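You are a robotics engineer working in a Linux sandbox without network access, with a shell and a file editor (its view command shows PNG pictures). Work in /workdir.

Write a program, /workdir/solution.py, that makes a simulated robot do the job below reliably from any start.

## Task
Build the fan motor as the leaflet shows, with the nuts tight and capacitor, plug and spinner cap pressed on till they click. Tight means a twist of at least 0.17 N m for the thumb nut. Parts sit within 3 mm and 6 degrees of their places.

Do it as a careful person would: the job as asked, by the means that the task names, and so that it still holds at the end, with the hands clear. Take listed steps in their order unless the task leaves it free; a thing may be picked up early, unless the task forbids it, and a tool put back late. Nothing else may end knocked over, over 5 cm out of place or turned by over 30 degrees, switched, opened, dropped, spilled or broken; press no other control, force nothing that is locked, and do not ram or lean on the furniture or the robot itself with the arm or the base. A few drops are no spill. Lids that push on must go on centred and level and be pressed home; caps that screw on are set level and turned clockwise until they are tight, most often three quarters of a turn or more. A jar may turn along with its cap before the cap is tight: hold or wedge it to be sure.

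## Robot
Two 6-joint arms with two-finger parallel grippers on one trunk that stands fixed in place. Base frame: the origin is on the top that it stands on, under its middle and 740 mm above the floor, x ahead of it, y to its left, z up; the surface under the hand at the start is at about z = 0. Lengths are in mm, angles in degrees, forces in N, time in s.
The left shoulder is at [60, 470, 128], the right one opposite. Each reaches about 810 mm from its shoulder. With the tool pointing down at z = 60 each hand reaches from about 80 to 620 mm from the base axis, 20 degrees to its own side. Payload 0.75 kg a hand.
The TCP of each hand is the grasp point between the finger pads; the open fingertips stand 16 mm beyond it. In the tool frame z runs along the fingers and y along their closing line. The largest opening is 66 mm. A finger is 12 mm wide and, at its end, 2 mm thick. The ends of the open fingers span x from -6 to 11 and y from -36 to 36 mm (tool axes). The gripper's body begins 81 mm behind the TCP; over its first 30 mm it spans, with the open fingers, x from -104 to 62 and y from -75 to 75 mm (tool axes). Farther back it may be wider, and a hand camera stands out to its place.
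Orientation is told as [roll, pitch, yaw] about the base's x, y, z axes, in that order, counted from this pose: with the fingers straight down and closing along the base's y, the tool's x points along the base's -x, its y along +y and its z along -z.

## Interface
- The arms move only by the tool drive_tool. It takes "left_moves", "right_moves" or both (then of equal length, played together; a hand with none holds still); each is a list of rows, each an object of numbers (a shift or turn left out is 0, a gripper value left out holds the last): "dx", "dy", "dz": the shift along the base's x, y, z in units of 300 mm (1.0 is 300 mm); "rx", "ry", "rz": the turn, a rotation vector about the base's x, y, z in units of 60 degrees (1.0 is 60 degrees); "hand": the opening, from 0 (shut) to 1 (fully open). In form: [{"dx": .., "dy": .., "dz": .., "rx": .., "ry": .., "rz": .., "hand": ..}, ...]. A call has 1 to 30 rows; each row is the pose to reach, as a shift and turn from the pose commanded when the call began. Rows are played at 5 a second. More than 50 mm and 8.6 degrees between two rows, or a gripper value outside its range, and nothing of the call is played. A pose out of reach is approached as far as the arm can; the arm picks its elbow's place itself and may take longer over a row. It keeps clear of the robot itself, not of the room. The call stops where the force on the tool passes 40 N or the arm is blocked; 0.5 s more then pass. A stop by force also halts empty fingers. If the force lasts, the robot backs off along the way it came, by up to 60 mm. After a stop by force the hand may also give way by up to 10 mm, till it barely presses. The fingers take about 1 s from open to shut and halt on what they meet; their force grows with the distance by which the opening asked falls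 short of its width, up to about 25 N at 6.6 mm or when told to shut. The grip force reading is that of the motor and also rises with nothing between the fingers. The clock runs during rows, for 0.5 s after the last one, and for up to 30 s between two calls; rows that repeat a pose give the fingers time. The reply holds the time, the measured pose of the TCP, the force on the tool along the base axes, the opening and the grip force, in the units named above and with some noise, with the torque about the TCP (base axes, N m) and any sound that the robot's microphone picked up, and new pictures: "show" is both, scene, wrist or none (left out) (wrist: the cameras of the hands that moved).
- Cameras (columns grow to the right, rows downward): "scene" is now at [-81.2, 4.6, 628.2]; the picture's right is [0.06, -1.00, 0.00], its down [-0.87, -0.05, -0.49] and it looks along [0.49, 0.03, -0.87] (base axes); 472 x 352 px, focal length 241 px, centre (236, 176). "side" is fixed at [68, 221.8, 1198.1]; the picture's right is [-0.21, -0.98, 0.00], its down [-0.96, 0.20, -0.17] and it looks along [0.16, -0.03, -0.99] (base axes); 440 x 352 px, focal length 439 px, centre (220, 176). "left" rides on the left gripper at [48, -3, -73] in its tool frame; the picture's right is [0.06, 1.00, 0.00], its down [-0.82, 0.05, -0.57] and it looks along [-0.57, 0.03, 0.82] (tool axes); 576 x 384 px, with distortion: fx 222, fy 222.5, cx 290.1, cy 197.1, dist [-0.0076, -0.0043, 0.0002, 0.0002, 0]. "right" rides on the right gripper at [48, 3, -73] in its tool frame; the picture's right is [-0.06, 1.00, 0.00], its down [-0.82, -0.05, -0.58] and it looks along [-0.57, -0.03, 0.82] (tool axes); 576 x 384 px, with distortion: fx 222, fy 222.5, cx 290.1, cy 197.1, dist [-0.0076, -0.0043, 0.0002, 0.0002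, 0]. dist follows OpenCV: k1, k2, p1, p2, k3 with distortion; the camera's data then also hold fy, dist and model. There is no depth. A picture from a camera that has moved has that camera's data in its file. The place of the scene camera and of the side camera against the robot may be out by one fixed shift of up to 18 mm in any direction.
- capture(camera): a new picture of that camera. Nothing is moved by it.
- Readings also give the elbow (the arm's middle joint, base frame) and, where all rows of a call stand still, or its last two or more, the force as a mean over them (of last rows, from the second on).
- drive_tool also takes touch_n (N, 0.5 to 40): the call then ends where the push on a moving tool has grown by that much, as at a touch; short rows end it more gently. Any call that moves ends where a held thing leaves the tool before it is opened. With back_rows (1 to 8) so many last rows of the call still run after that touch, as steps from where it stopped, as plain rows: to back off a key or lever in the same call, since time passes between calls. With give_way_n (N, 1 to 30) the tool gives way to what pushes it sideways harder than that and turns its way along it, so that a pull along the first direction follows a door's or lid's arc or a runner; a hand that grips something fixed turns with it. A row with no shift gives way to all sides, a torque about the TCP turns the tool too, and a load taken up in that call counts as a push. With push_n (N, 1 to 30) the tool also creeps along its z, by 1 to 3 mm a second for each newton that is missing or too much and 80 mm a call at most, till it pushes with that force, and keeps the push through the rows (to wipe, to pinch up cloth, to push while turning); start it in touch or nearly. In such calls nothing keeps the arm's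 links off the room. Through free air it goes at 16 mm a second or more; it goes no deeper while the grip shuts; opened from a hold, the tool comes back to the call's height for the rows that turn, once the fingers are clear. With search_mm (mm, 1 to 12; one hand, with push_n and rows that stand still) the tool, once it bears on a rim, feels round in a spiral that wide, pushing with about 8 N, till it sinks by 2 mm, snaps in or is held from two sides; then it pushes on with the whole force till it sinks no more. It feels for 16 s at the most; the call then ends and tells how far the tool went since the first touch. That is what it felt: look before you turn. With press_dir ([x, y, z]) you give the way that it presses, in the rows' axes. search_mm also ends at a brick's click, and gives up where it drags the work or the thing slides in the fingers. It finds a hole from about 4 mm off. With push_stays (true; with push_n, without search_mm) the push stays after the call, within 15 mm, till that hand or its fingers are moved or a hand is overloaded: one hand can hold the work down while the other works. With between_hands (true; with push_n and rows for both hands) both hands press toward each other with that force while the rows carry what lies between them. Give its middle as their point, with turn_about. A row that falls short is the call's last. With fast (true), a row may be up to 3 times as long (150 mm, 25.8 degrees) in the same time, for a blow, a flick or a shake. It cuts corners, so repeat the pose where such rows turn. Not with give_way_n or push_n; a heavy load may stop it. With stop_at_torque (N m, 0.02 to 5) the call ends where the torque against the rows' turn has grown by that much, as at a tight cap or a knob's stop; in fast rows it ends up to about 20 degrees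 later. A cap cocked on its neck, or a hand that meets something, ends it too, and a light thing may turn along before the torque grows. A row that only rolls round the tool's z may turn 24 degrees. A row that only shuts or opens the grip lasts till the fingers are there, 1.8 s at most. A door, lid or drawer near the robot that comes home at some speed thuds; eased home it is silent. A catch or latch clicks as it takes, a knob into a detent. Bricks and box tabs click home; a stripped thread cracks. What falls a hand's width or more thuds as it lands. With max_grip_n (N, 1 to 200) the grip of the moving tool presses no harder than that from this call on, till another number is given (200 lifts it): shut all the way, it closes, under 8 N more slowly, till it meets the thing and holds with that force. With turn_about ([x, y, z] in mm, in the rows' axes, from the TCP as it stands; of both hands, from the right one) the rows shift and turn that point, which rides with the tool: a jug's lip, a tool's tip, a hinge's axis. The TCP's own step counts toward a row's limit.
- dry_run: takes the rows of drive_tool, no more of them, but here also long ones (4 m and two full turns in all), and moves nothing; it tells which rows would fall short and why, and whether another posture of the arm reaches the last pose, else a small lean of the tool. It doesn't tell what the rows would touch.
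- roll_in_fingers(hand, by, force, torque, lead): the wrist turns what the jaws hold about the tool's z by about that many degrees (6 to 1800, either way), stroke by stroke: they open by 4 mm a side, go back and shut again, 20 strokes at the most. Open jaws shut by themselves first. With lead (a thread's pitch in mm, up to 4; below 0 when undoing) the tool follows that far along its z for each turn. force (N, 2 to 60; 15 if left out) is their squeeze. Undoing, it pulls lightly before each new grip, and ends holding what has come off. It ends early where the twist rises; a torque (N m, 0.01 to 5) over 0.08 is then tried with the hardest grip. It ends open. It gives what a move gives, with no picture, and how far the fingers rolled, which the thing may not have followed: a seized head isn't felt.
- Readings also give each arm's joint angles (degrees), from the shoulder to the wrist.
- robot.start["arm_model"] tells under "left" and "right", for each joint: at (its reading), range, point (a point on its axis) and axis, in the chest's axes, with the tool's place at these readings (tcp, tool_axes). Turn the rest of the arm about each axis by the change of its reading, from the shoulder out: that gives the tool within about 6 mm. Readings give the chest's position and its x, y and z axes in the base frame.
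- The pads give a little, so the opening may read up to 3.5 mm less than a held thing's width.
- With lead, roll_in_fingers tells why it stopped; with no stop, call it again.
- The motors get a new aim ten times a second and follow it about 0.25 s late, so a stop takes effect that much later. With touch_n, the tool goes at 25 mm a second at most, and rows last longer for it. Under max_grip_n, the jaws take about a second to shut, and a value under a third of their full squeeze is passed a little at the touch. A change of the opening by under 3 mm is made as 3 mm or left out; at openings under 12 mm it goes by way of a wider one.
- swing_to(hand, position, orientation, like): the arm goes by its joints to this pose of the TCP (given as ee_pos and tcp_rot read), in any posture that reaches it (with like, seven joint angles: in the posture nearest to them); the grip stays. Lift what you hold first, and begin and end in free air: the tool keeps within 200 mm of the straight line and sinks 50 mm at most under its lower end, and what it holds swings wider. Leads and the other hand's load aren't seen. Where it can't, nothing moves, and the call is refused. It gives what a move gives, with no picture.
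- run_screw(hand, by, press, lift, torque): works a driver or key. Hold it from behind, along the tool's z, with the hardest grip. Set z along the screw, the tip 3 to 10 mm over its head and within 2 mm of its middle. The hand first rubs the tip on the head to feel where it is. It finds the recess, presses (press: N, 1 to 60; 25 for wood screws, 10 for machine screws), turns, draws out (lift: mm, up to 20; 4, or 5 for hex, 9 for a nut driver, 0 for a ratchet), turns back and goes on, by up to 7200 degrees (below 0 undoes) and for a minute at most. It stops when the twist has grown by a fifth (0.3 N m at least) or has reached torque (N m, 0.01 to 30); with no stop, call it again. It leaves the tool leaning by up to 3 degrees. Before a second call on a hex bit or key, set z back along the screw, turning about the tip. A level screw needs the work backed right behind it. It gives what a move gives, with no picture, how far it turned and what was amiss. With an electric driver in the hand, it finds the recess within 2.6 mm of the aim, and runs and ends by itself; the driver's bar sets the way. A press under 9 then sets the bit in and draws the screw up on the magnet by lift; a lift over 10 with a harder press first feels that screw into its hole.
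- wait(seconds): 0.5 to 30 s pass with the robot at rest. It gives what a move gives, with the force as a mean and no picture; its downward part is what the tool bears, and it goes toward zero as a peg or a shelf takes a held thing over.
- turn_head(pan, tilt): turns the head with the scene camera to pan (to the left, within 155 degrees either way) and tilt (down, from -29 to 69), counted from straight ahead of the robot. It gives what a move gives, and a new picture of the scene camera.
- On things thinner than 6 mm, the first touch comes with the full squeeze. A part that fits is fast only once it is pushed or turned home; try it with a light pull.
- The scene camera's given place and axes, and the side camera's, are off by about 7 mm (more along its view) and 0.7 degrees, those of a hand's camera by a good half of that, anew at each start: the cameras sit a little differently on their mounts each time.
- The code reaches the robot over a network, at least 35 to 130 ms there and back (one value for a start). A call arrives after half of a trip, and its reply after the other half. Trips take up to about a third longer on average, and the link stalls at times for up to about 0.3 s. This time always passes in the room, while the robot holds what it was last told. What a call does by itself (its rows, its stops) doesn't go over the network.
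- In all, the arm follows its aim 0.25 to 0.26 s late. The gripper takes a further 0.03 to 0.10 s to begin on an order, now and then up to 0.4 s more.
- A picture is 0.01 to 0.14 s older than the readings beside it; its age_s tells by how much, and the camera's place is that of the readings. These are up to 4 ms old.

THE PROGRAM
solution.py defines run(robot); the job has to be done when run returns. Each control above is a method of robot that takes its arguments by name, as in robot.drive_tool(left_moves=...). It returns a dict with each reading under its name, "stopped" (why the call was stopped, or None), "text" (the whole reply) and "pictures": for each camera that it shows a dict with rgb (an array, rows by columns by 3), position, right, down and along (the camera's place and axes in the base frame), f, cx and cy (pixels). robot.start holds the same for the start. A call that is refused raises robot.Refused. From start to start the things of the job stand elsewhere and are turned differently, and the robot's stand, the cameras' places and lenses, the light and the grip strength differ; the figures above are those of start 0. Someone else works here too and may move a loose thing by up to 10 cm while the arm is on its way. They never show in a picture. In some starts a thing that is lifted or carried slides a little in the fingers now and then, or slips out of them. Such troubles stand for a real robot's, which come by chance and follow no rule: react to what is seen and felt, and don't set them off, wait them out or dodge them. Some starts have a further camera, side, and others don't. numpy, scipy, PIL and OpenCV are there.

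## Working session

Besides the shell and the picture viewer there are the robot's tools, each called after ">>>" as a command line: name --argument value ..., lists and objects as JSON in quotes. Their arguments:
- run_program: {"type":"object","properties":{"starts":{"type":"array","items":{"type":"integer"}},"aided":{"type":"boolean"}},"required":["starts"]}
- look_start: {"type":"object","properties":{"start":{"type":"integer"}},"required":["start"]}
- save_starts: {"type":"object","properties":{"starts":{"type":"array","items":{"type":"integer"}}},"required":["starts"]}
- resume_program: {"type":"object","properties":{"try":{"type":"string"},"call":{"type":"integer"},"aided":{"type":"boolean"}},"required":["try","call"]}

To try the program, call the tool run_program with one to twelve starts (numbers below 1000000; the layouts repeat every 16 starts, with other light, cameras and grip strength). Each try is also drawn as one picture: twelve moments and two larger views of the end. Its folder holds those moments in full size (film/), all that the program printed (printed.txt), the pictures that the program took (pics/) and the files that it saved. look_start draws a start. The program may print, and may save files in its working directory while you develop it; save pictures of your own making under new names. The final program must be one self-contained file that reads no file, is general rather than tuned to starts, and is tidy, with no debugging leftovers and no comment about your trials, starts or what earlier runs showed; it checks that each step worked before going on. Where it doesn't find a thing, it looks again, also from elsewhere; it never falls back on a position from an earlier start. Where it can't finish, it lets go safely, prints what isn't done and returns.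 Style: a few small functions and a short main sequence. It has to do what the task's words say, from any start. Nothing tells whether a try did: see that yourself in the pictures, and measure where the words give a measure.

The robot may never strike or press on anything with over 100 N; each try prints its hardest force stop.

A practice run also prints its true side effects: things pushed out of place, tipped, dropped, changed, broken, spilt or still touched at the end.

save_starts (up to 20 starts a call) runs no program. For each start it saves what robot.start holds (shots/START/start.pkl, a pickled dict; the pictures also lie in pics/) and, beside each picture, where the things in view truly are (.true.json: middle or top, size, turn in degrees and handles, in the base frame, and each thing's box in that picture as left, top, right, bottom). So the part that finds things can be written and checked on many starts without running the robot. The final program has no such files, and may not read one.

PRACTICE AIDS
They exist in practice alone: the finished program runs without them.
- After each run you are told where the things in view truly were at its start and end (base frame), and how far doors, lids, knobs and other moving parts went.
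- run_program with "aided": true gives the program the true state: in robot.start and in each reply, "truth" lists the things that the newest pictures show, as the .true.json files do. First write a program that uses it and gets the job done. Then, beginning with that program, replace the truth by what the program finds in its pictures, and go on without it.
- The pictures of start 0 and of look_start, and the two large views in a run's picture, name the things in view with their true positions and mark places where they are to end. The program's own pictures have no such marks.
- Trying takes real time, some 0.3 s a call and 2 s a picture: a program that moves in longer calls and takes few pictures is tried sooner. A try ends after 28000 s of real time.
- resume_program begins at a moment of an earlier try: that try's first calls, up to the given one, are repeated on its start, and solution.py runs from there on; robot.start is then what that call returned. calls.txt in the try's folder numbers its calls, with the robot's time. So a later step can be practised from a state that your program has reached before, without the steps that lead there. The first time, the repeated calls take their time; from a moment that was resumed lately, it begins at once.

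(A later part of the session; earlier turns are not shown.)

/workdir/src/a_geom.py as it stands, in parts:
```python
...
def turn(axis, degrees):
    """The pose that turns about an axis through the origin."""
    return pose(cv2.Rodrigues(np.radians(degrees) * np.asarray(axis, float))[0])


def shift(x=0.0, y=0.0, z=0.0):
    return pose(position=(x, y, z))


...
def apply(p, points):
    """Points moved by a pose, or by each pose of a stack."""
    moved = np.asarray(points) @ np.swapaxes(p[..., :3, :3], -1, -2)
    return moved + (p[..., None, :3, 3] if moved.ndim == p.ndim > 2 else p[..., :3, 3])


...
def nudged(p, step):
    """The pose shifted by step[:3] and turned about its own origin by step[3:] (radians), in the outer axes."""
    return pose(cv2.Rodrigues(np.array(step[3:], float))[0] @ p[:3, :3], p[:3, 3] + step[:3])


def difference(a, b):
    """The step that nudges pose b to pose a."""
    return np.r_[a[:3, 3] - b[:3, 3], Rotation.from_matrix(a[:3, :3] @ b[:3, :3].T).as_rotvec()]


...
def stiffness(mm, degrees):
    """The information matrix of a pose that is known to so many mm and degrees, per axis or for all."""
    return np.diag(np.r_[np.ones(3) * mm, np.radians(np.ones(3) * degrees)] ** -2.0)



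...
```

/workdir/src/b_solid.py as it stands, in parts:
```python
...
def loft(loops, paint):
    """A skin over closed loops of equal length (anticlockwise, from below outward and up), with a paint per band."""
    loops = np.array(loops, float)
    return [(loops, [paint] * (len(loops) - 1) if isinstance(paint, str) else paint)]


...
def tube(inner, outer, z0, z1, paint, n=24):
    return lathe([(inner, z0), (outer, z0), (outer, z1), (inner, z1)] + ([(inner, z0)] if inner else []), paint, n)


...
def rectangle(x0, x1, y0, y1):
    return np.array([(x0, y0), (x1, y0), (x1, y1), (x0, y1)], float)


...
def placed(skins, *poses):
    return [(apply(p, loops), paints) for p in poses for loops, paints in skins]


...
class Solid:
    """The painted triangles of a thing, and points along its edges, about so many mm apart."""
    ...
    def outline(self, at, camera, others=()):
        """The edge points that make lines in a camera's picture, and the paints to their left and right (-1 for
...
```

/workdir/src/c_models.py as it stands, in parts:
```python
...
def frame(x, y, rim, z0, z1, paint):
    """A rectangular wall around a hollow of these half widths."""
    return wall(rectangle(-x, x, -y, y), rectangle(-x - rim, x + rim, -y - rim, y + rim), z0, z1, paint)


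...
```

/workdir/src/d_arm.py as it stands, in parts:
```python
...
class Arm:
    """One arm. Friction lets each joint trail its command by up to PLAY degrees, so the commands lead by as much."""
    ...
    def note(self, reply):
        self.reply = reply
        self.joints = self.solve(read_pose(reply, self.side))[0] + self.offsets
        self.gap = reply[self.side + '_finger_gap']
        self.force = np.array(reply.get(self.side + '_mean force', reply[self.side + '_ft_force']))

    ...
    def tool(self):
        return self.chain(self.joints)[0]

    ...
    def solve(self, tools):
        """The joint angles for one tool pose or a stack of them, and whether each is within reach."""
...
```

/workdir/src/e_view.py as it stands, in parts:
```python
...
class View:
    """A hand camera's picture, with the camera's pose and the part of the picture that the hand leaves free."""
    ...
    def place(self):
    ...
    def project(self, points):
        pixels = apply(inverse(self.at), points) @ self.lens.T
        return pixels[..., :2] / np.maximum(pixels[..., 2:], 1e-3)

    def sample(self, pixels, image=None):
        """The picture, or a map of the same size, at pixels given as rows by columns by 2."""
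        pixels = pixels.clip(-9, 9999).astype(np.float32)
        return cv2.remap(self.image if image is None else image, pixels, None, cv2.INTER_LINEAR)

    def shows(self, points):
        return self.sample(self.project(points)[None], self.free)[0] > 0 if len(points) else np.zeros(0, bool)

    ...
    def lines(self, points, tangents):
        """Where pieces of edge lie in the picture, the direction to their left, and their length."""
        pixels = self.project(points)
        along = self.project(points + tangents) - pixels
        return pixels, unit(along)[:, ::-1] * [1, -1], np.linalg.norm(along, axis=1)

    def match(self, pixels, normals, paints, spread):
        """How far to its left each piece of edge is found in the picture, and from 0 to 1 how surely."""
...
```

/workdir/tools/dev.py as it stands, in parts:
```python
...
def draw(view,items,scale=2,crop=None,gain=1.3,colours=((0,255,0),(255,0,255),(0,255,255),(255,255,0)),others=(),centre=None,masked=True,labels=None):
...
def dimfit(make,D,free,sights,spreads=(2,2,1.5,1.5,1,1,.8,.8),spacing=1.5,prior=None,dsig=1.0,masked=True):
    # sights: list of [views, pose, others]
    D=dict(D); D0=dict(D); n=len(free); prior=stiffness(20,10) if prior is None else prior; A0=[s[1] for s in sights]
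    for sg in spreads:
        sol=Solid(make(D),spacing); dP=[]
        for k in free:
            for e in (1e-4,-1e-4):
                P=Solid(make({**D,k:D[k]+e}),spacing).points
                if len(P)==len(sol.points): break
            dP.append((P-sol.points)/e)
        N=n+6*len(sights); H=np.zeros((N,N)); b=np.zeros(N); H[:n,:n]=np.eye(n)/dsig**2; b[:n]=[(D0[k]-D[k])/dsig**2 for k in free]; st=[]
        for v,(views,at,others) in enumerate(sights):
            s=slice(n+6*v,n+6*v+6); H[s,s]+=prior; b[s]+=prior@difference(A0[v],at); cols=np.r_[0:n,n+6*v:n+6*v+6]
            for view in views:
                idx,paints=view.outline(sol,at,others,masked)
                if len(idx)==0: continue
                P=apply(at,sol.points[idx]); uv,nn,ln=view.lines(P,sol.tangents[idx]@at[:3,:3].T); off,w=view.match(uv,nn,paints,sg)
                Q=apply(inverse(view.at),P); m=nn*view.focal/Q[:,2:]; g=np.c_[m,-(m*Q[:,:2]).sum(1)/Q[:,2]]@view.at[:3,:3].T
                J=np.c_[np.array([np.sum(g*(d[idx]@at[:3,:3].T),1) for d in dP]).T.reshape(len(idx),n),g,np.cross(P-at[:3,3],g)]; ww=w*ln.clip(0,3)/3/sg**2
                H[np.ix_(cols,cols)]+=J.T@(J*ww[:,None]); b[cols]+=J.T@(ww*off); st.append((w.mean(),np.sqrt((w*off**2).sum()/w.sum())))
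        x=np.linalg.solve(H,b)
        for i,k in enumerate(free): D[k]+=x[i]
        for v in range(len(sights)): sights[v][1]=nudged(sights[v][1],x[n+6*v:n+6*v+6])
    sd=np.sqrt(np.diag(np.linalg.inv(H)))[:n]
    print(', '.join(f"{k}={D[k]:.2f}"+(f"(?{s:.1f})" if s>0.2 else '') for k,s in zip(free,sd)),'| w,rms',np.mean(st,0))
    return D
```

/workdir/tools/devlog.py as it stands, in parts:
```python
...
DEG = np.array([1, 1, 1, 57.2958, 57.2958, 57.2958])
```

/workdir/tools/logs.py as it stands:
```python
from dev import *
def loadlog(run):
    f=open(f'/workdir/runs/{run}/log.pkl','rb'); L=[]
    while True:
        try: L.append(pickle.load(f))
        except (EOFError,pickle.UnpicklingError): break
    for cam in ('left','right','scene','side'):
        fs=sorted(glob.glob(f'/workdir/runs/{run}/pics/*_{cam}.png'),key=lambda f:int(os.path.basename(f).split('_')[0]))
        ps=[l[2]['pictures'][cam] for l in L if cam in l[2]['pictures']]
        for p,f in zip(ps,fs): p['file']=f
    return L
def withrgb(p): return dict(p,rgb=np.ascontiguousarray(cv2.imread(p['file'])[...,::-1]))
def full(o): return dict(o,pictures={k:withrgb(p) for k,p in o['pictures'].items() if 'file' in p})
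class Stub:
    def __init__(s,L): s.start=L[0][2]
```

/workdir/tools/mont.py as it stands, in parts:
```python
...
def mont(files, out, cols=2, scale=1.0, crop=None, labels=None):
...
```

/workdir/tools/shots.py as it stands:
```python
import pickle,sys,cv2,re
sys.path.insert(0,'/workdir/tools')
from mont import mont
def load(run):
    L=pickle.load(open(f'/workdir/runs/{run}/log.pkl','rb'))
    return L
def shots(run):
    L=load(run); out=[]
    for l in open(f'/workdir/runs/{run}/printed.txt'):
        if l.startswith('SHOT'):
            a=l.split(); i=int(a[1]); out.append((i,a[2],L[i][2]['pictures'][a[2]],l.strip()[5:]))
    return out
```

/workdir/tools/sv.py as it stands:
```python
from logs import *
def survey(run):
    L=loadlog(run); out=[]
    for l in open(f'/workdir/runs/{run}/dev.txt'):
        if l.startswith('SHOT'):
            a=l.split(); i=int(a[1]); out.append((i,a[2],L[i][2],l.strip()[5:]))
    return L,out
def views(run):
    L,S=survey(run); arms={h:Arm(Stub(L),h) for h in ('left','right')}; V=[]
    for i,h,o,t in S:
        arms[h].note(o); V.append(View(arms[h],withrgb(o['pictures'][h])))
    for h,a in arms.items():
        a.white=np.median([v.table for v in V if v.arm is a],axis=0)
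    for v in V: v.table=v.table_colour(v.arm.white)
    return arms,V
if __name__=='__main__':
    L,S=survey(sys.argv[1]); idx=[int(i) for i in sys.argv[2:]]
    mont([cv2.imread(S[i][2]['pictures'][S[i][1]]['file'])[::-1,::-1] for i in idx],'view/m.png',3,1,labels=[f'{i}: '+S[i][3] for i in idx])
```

```bash
cd /workdir; cat >> tools/sv.py <<'E'
def calibrated(st):
    arms,V=views(f'006_start{st}'); C,B=pickle.load(open('/workdir/view/cal0.pkl','rb'))[st]
    for h,a in arms.items(): a.mount0=a.mount; a.offsets,a.mount=C[h]
    for v in V: v.place()
    return arms,V,B
def ortho(V,x0,x1,y0,y1,z,px=1):
    g=np.mgrid[x1:x0:-px,y1:y0:-px,z:z+1].transpose(1,2,3,0)[:,:,0]*1.0; S=0; W=1e-9
    for v in V:
        uv=v.project(g); d=g-v.at[:3,3]; r=np.linalg.norm(d,axis=2); w=(v.sample(uv,v.free)*(-d[...,2]/r)**30/(r/300)**6)[...,None]
        S=S+w*v.sample(uv); W=W+w
    im=np.uint8(np.clip(S/W*1.2,0,255))[...,::-1].copy()
    for x in range(int(np.ceil(x0/50)*50),x1,50): cv2.putText(im,str(x),(0,int((x1-x)/px)+4),0,.35,(0,255,0)); cv2.line(im,(22,int((x1-x)/px)),(30,int((x1-x)/px)),(0,255,0))
    for y in range(int(np.ceil(y0/50)*50),y1,50): cv2.putText(im,str(y),(int((y1-y)/px)-10,10),0,.35,(0,255,0)); cv2.line(im,(int((y1-y)/px),12),(int((y1-y)/px),20),(0,255,0))
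    return im
E
python3 - <<'E'
import sys; sys.path.insert(0,'/workdir/tools')
from sv import *
ims=[]
for st in (0,1,2,4,5,6,7,8):
    arms,V,B=calibrated(st); ims.append(ortho(V,100,560,-380,100,14,1))
mont(ims,'/workdir/view/m.png',4,labels=[f'     {s}' for s in (0,1,2,4,5,6,7,8)])
E
```

```text
(no output)
```

View /workdir/view/m.png

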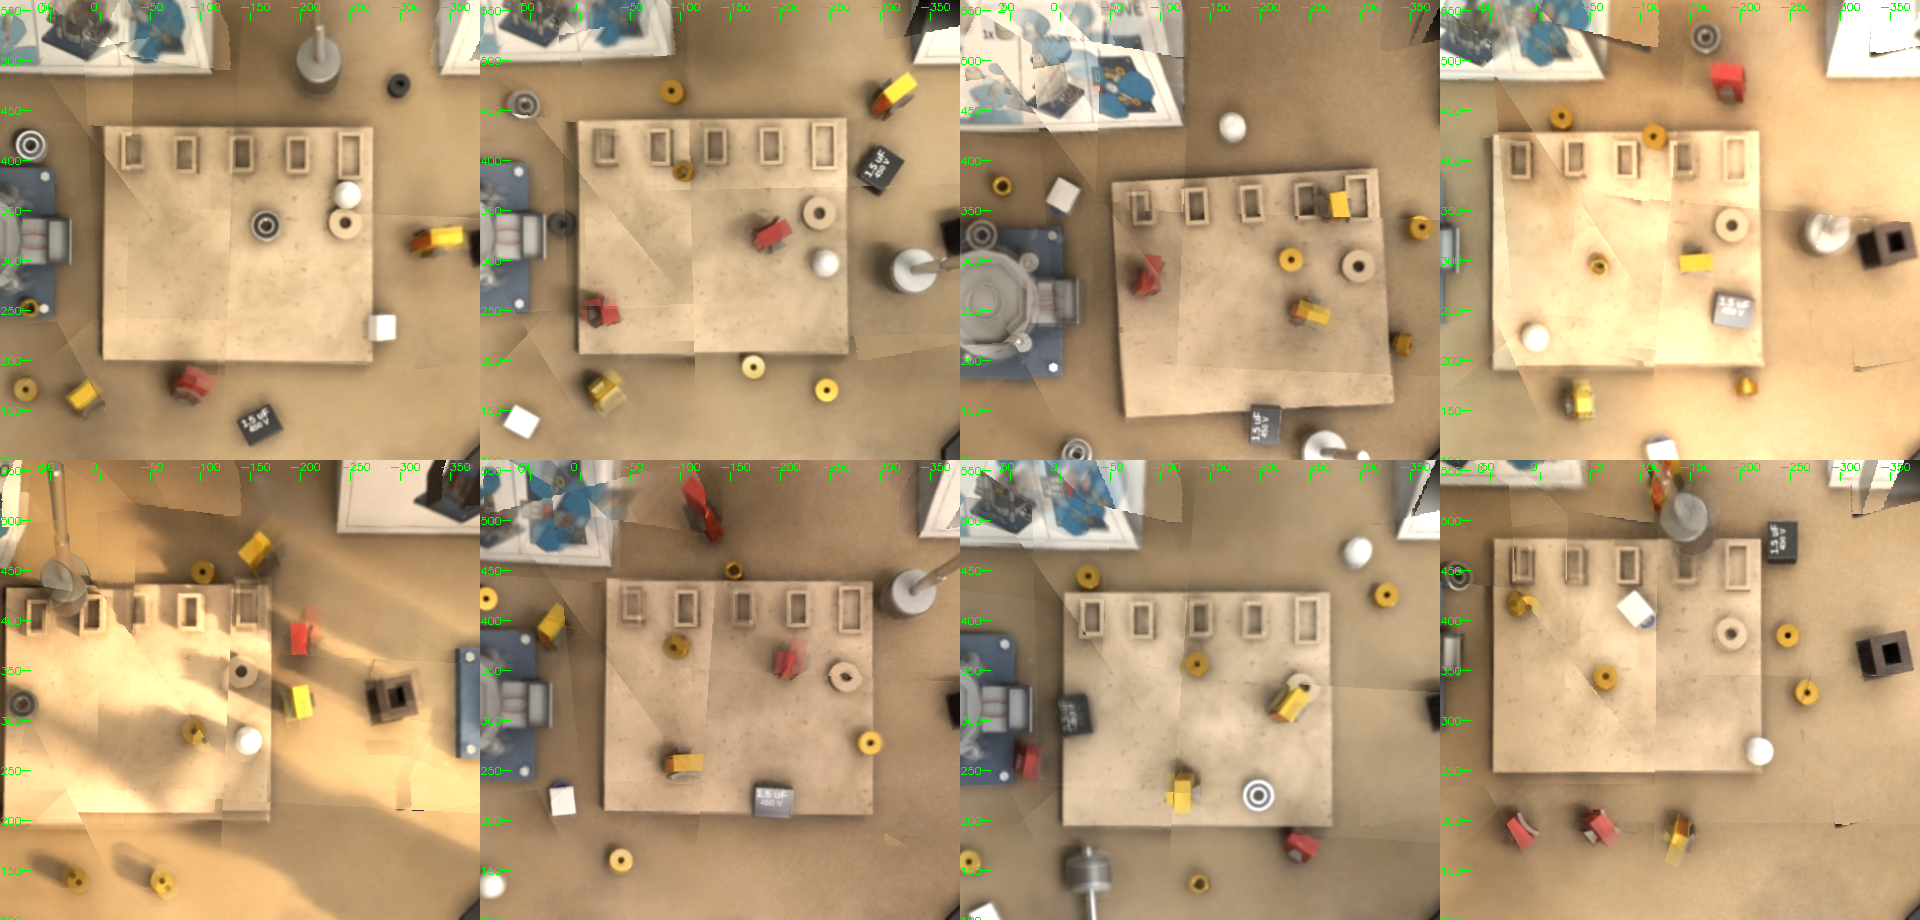

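```bash
cd /workdir; sed -i 's/m=nn\*view.focal/m=nn*view.lens[0,0]/' tools/dev.py; cat > tools/m_board.py <<'E'
from sv import *
D=dict(hx=116.5,hy=134.5,t=12,px=90,py=107,pitch=54.7,ix=14.5,iy=7.5,rim=3.3,ph=18,lx=87.5,ly=-110,lix=20,liy=8,lh=18,rx=21,ry=-106.5,ri=6,ro=16,rh=24)
def make(D):
    g=type('o',(),D)
    pocket=frame(g.ix,g.iy,g.rim,g.t,g.ph,'wood')
    return (box(-g.hx,g.hx,-g.hy,g.hy,0,g.t,'wood')+placed(pocket,*[shift(g.px,g.py-k*g.pitch) for k in range(4)])
        +placed(frame(g.lix,g.liy,g.rim,g.t,g.lh,'wood'),shift(g.lx,g.ly))+placed(tube(g.ri,g.ro,g.t,g.rh,'wood'),shift(g.rx,g.ry)))
S=Solid(make(D),2); sights=[]
C={0:(316,-138,0),1:(324,-133,0),4:(312,-87,0),6:(325,-160,0),7:(312,-138,0),8:(365,-88,0)}
for st,c in C.items():
    arms,V,B=calibrated(st)
    for i in (3,5,7,15,16,17,19,22,24):
        v=V[i]; at=shift(*c[:2])@turn(Z,c[2])
        if v.shows(apply(at,S.points)).mean()<.5: continue
        f=fit(S,[v],at,stiffness(5,1.5),spreads=(4,3,3,2.5,2,1.5,1.2,1,.8,.8))
        if f.share>.25: sights.append([[v],f.at,()])
print(len(sights))
for k in range(2): D=dimfit(make,D,[k for k in D if k!='t'],sights,spacing=2,prior=stiffness(2,.7),dsig=3)
S=Solid(make(D),2)
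mont([draw(s[0][0],[(S,s[1])],scale=3,crop=210,centre=apply(s[1],[50,-50,0])) for s in sights[1:40:7]],'view/m.png',3)
E
time python3 tools/m_board.py
```

```text
32
hx=116.99, hy=134.74, px=90.69, py=107.20, pitch=55.74, ix=14.28, iy=7.51, rim=3.68, ph=13.90, lx=89.99, ly=-112.80, lix=19.46, liy=8.69, lh=13.75, rx=21.74, ry=-105.93, ri=5.78, ro=15.58, rh=18.65 | w,rms [0.59 0.43]
hx=116.99, hy=134.89, px=90.79, py=107.15, pitch=55.84, ix=14.28, iy=7.51, rim=3.73, ph=13.55, lx=90.08, ly=-113.08, lix=19.41, liy=8.66, lh=13.14, rx=21.88, ry=-106.26, ri=5.77, ro=15.59, rh=18.20 | w,rms [0.6  0.42]
real	0m13.075s
user	0m12.779s
sys	0m0.272s
```

View /workdir/view/m.png

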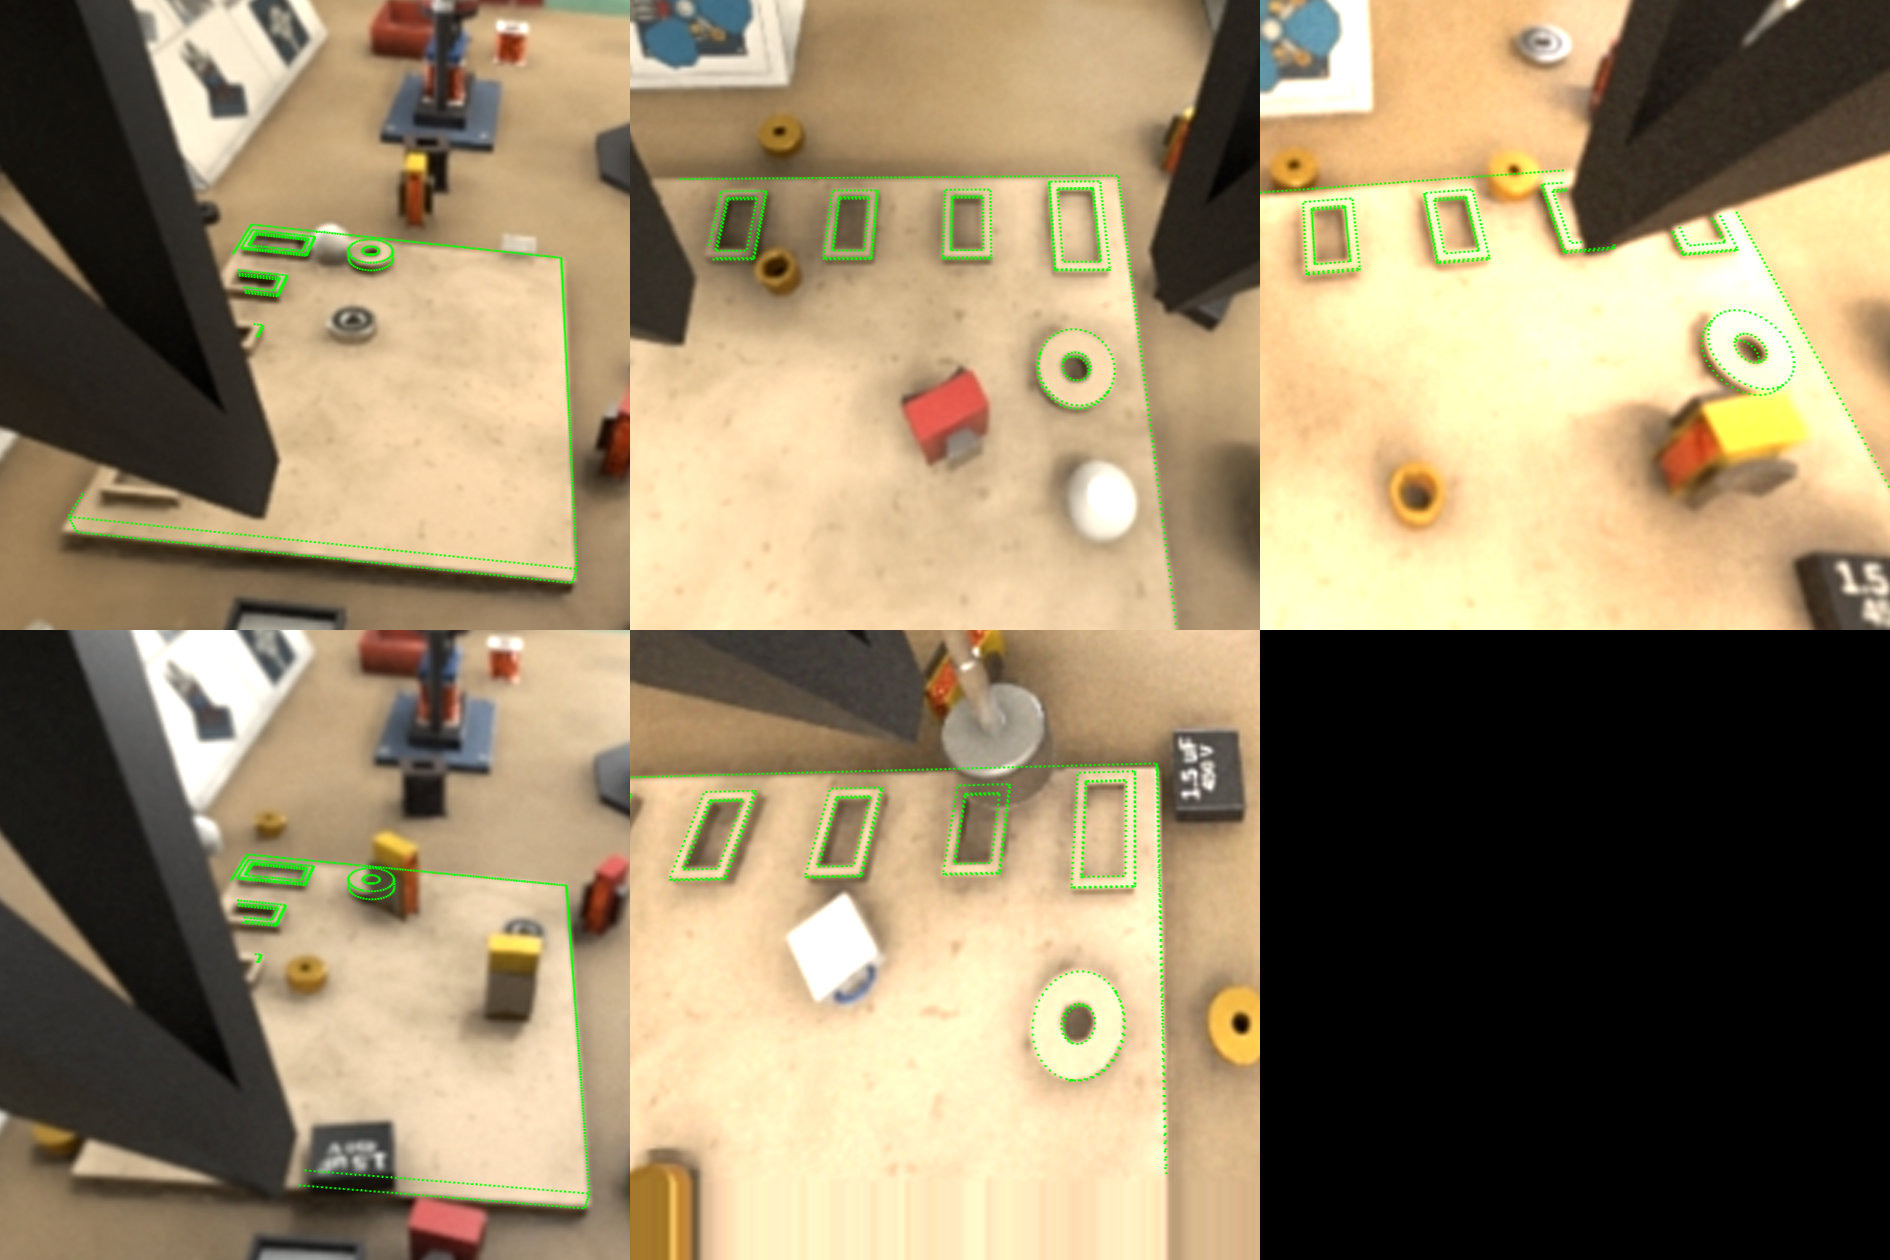

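```bash
cd /workdir; cat > tools/m_board2.py <<'E'
exec(open('tools/m_board.py').read().split("S=Solid")[0])
import shots as sh
L=sh.load('003_start0'); SS=sh.shots('003_start0'); C,B=pickle.load(open('/workdir/view/cal0.pkl','rb'))[0]
st=pickle.load(open('shots/0/start.pkl','rb'))
class R: start=st
def v3(k):
    i,h,p,t=SS[k]; a=Arm(R,h); a.offsets,a.mount=C[h]; a.note(L[i][2]); return View(a,p)
if __name__=='__main__':
  D.update(hx=117,hy=135,px=90.5,py=108,pitch=55,ix=14.3,iy=7.5,rim=3.5,ph=20,lx=89.5,ly=-112,lh=20,rh=22,ro=15.6,ri=5.8)
  S=Solid(make(D),1.5); sights=[]
  for k in (47,48,49,50,51,52,53,54):
    v=v3(k); f=fit(S,[v],shift(316,-138),stiffness(5,1.5),spreads=(5,4,3,3,2.5,2,1.5,1.2,1,.8,.8)); print(k,SS[k][3],f.share,f.length,difference(f.at,np.eye(4))*DEG); sights.append([[v],f.at,()])
  mont([draw(s[0][0],[(S,s[1])],scale=2,crop=240,centre=apply(s[1],[60,-80,0]),gain=1) for s in sights],'view/m.png',4)
E
python3 tools/m_board2.py
```

```text
47 185 right [370, -245, 22] 0 0 115 0.3752825484199713 1879.9647313517858 [ 315.01 -136.49   -5.27   -1.4    -2.57   -0.17]
48 189 right [370, -245, 22] 30 30 140 0.3010093348523981 1621.59672200269 [ 312.31 -137.49    0.45    0.26    0.12   -0.13]
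49 193 right [335, -163, 17] 0 0 110 0.3194782352478032 1790.3116519611344 [ 316.67 -138.76   -5.12   -0.91   -2.93   -0.62]
50 197 right [335, -163, 17] 30 30 140 0.38339693442508954 1555.5118340672375 [ 313.93 -136.79   -0.48   -0.5    -0.11   -0.7 ]
51 201 right [480, -298, 5] 0 0 110 0.0 0.0 [ 316. -138.    0.    0.    0.    0.]
52 205 right [480, -298, 5] 0 30 140 0.2507796997453046 1427.9113477357846 [ 313.92 -137.79    1.55    1.88    1.25    1.7 ]
53 209 right [487, -215, 70] 0 30 190 0.42173338632318985 1639.087841784189 [ 316.91 -140.66   -6.75    2.06   -3.01    1.16]
54 213 right [487, -215, 70] 30 35 190 0.42326313748263406 2253.9867414137498 [ 316.22 -137.36   -4.81    0.86   -0.44    0.72]
```

View /workdir/view/m.png

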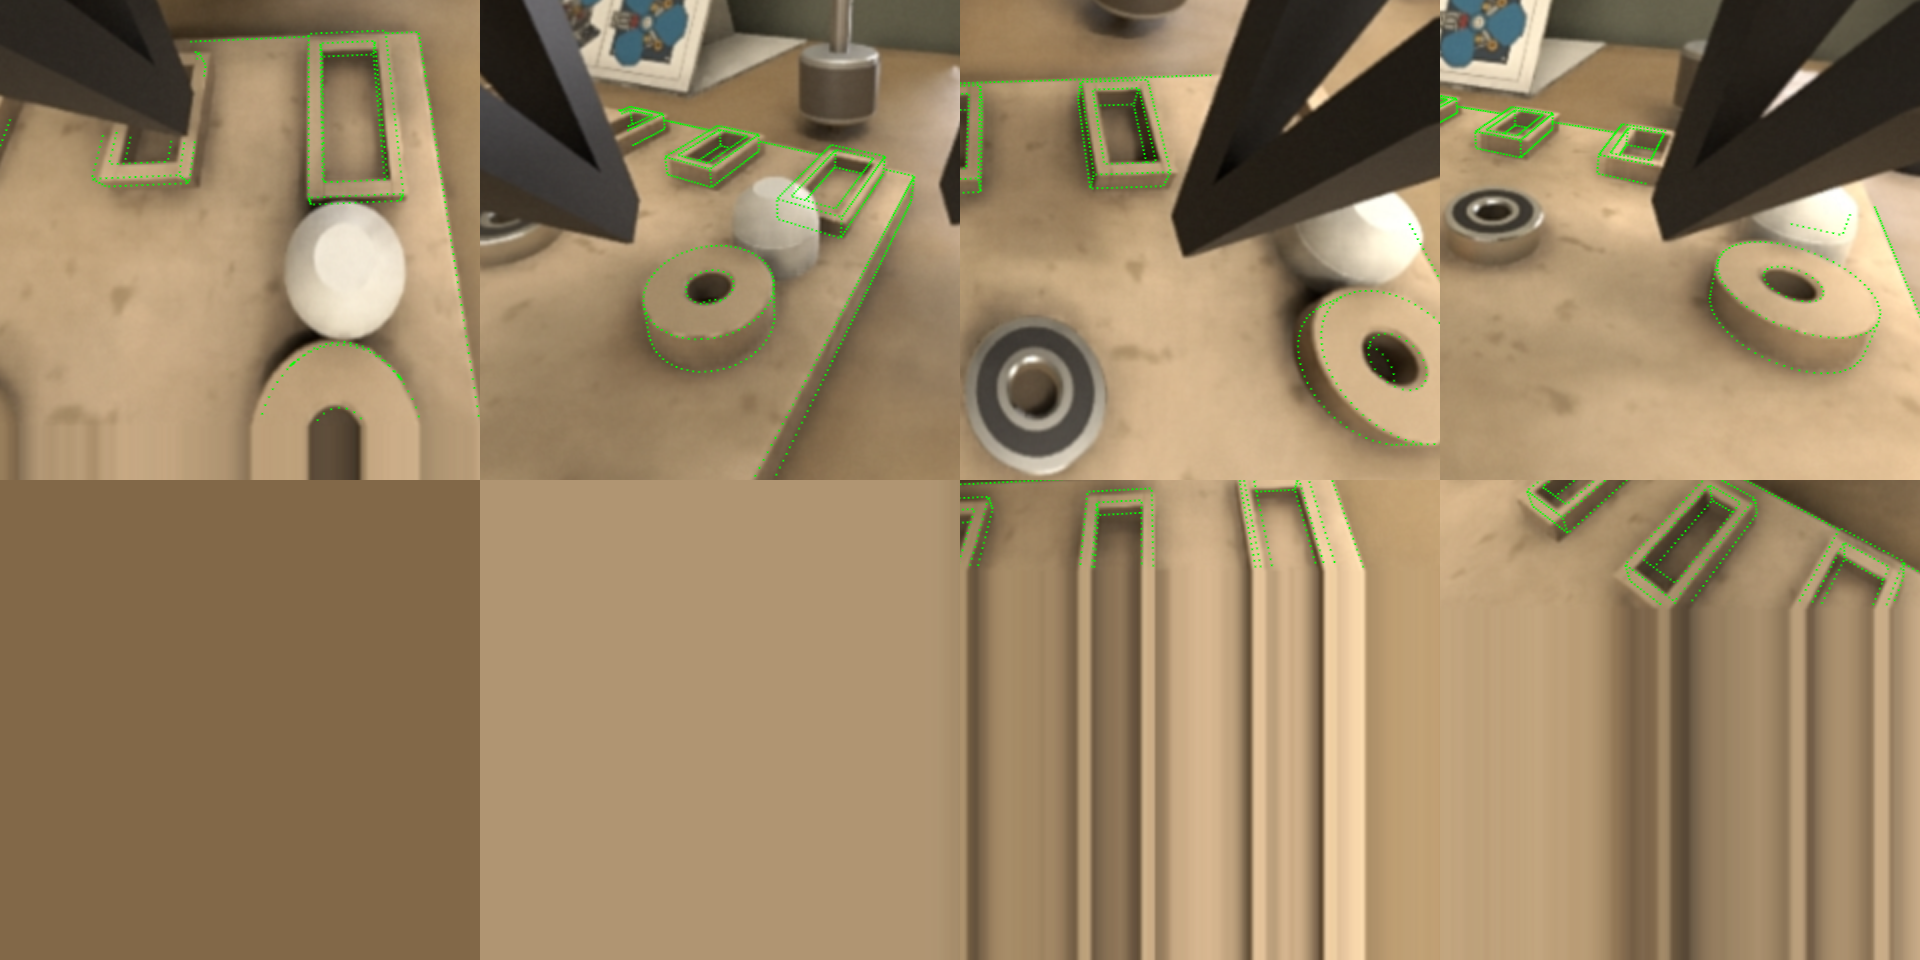

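```bash
cd /workdir; cat > tools/m_board3.py <<'E'
exec(open('tools/m_board2.py').read().split("if __name__")[0])
D.update(hx=117,hy=135,px=91,py=107.5,pitch=55.5,ix=14.3,iy=7.5,rim=3.7,ph=19,lx=90,ly=-112.5,lix=19.4,liy=8.7,lh=19,rh=23,ro=15.6,ri=5.8,rx=22,ry=-106)
S=Solid(make(D),1.5); sights=[]
for k in (47,48,49,50,52,53,54):
    v=v3(k); f=fit(S,[v],shift(315,-137.5),stiffness(3,.5),spreads=(5,4,3,3,2.5,2,1.5,1.2,1,.8,.8)); sights.append([[v],f.at,()])
C2={0:(316,-138,0),1:(324,-133,0),4:(312,-87,0),6:(325,-160,0),7:(312,-138,0),8:(365,-88,0)}
for st,c in C2.items():
    arms,V,B=calibrated(st)
    for i in (3,4,5,9,14,15,16,17,23,24):
        v=V[i]; at=shift(*c[:2])@turn(Z,c[2])
        if v.shows(apply(at,S.points)).mean()<.4: continue
        f=fit(S,[v],at,stiffness(3,.7),spreads=(4,3,3,2.5,2,1.5,1.2,1,.8,.8))
        if f.share>.3: sights.append([[v],f.at,()])
print(len(sights))
for k in range(2): D=dimfit(make,D,[k for k in D if k not in('t','ph','lh')] if k==0 else [k for k in D if k!='t'],sights,spacing=2,prior=stiffness(2,.5),dsig=3,spreads=(1.5,1.2,1,1,.8,.8))
S=Solid(make(D),2)
mont([draw(s[0][0],[(S,s[1])],scale=2,crop=200,centre=apply(s[1],[70,-80,0]),gain=1) for s in sights[0:4]+sights[8:40:8]],'view/m.png',4)
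E
python3 tools/m_board3.py; cat tools/f_fing.py | head -30
```

```text
61
hx=117.00, hy=135.28, px=91.39, py=106.60, pitch=55.55, ix=14.91, iy=7.56, rim=3.61, lx=89.89, ly=-112.86, lix=19.82, liy=8.65, rx=21.62, ry=-105.70, ri=5.73, ro=15.83, rh=20.77 | w,rms [0.52 0.47]
hx=117.15, hy=135.20, px=90.88, py=106.22, pitch=55.44, ix=15.10, iy=7.51, rim=3.68, ph=19.80, lx=89.94, ly=-112.83, lix=20.03, liy=8.68, lh=17.54, rx=21.22, ry=-105.61, ri=5.61, ro=15.79, rh=20.71 | w,rms [0.53 0.46]
from dev import *
import kin
from scipy.optimize import least_squares
def finger(d):
    secs=[(-81,d['xa3'],d['xb3'],d['yi2']+1,d['yo3']),(d['z2'],d['xa2'],d['xb2'],d['yi2'],d['yo2']),(d['z1'],d['xa1'],d['xb1'],d['yi1'],d['yo1']),(16,d['xa0'],d['xb0'],d['yi0'],d['yo0'])]
    L=[np.c_[rectangle(a,b,c,e),np.full(4,z)] for z,a,b,c,e in secs]
    return loft([L[0]*0+L[0].mean(0)]+L+[L[-1]*0+L[-1].mean(0)],'black')
def mirror(sk): return [(l[:,::-1]*[1,-1,1],p) for l,p in sk]
def hand(d,gap):
    f=placed(finger(d),shift(y=gap/2)); return f+mirror(f)
D=dict(xa0=-5.5,xb0=5.5,yi0=0,yo0=2,z1=-39,xa1=-6,xb1=18,yi1=1.5,yo1=12,z2=-55,xa2=-6.5,xb2=28,yi2=2,yo2=17,xa3=-7,xb3=28,yo3=22)
runs=['004_start0','004_start1','004_start2','004_start4','004_start6']; V=[]
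for n,r in enumerate(runs):
    L=load(r); S=shots(r)
    for s in [S[k] for k in (1,2,7,-3,-2,-1)]:
        o=L[s[0]][2]; p=Pic(s[2]); tool=pose(kin.rpy(*o['left_tcp_rot']),o['left_ee_pos']); p.nom=inverse(tool)@p.read; p.at=p.nom
        p.img=cv2.GaussianBlur(p.rgb.astype(np.float32),(0,0),0.7); V.append((n,p,o['left_finger_gap']))
print(V[0][1].nom, V[7][1].nom)
NOM=[pose(Rotation.from_matrix([p.nom[:3,:3] for m,p,g in V if m==n]).mean().as_matrix(),np.mean([p.nom[:3,3] for m,p,g in V if m==n],0)) for n in range(5)]
M=np.array([[2.14,-0.73,-0.4,-0.14,0.11,0.03],[2.53,-2.59,1.82,0.08,0.26,0.22],[1.49,0.7,-1.79,0,0,-.12],[-0.26,3.05,6.02,-.21,.08,-.05],[.56,-2.46,-1.12,.16,-.11,-.28]]); M[:,3:]=np.radians(M[:,3:])
free=['xa0','xb0','yi0','yo0','xa1','xb1','yi1','yo1']; x=np.r_[[D[k] for k in free],M.ravel()]; x0=x.copy(); n=len(free)
def setx(x):
    d={**D,**dict(zip(free,x))}
    for m,p,g in V: p.at=NOM[m]@nudged(np.eye(4),x[n+6*m:n+6*m+6])
    return d
I=np.eye(4)
for sg in (10,8,6,4,3,2,1.5,1,1):
    d=setx(x); ms=[]
    for m,p,g in V:
        sol=Solid(hand(d,g),2); idx=visible(p,sol,I); rim=sol.outline(I,p.at[:3,3])[1]; idx=idx[rim[idx]&(sol.points[idx,2]>-34)]
```

```bash
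cd /workdir; cat > tools/m_fing.py <<'E'
from sv import *
D=dict(xa=-1.8,xb=8.3,yi=0,yo=.9,xa1=-17.4,xb1=22.9,yi1=4.2,yo1=17.6,z0=16)
def one(D):
    g=type('o',(),D); sections=((-30,g.xa1,g.xb1,g.yi1,g.yo1),(g.z0,g.xa,g.xb,g.yi,g.yo))
    loops=[np.c_[rectangle(*s[1:]),np.full(4,s[0])] for s in sections]
    return loft([*loops,0*loops[-1]+loops[-1].mean(axis=0)],'black')
def hand(D,gap):
    f=placed(one(D),shift(y=gap/2)); return f+[(l[:,::-1]*[1,-1,1],p) for l,p in f]
VV=[]
for st in (0,1,2,4,5,6,7,8):
    arms,V,B=calibrated(st); VV.append([V[i] for i in (0,10,11,12,13)])
from scipy.optimize import least_squares
free=list(D); n=len(free); x=np.r_[[D[k] for k in free],np.zeros(6*len(VV))]; x0=x.copy(); sd=np.r_[[3]*(n-1),.5,np.tile(np.r_[.7,.7,1,np.radians([.25]*3)],len(VV))]
def pts(x,m,v,sol=None):
    S=Solid(hand(dict(zip(free,x)),v.gap),2) if sol is None else sol
    return S,v.tool@nudged(np.eye(4),x[n+6*m:n+6*m+6])
for sg in (6,4,3,2,1.5,1,1):
    H=np.diag(sd**-2.); b=(x0-x)/sd**2; st=[]
    for m,V in enumerate(VV):
        for v in V:
            S,at=pts(x,m,v); idx,pa=v.outline(S,at,masked=False); k=(pa.min(1)<0); idx,pa=idx[k],pa[k]
            uv,nn,ln=v.lines(apply(at,S.points[idx]),S.tangents[idx]@at[:3,:3].T); off,w=v.match(uv,nn,pa,sg); cols=list(range(n))+list(range(n+6*m,n+6*m+6)); J=[]
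            for c in cols:
                for e in (1e-5,-1e-5):
                    y=x.copy(); y[c]+=e; S2,a2=pts(y,m,v,S if c>=n else None)
                    if len(S2.points)==len(S.points): break
                J.append(np.sum((v.project(apply(a2,S2.points[idx]))-uv)*nn,1)/e)
            J=np.array(J).T; ww=w/sg**2; H[np.ix_(cols,cols)]+=J.T@(J*ww[:,None]); b[cols]+=J.T@(ww*off); st.append((w.mean(),np.sqrt((w*off**2).sum()/w.sum())))
    x=x+np.linalg.solve(H,b); print(sg,dict(zip(free,x[:n].round(2).tolist())),np.mean(st,0))
print(x[n:].reshape(-1,6)*DEG)
mont([draw(v,[pts(x,m,v)],masked=False,scale=1.5,gain=2)[60:420,130:730] for m in (0,3) for v in VV[m][2:]],'view/m.png',3)
E
python3 tools/m_fing.py
```

```text
6 {'xa': -1.69, 'xb': 7.7, 'yi': 0.0, 'yo': 0.33, 'xa1': -18.04, 'xb1': 22.46, 'yi1': 4.5, 'yo1': 16.84, 'z0': 16.01} [0.43 2.56]
4 {'xa': -1.67, 'xb': 7.67, 'yi': 0.02, 'yo': 0.93, 'xa1': -18.05, 'xb1': 22.09, 'yi1': 4.51, 'yo1': 15.54, 'z0': 16.04} [0.43 1.58]
3 {'xa': -1.67, 'xb': 7.71, 'yi': 0.04, 'yo': 1.59, 'xa1': -18.04, 'xb1': 21.62, 'yi1': 4.51, 'yo1': 14.94, 'z0': 16.06} [0.42 1.21]
2 {'xa': -1.64, 'xb': 7.81, 'yi': 0.04, 'yo': 1.81, 'xa1': -18.08, 'xb1': 21.09, 'yi1': 4.53, 'yo1': 15.37, 'z0': 16.04} [0.41 0.83]
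1.5 {'xa': -1.62, 'xb': 7.92, 'yi': 0.03, 'yo': 1.83, 'xa1': -18.13, 'xb1': 20.5, 'yi1': 4.55, 'yo1': 16.3, 'z0': 16.01} [0.4  0.64]
1 {'xa': -1.59, 'xb': 8.03, 'yi': 0.02, 'yo': 1.78, 'xa1': -18.19, 'xb1': 20.0, 'yi1': 4.59, 'yo1': 17.25, 'z0': 15.96} [0.38 0.46]
1 {'xa': -1.57, 'xb': 8.1, 'yi': 0.01, 'yo': 1.78, 'xa1': -18.21, 'xb1': 19.38, 'yi1': 4.6, 'yo1': 18.36, 'z0': 15.95} [0.39 0.45]
[[-0.31  0.49  0.05  0.14  0.18 -0.2 ]
 [-0.1   0.37 -0.56  0.05  0.09  0.26]
 [-0.27  0.18 -0.28  0.1   0.32  0.06]
 [ 0.02  0.12  0.23  0.07 -0.57  0.29]
 [ 0.35  0.76  0.26  0.14  0.06  0.02]
 [-0.18  0.49 -0.18  0.17  0.01 -0.16]
 [ 0.1   0.13  0.01  0.1   0.07  0.08]
 [ 0.16  0.09  0.23  0.12 -0.17  0.22]]
```

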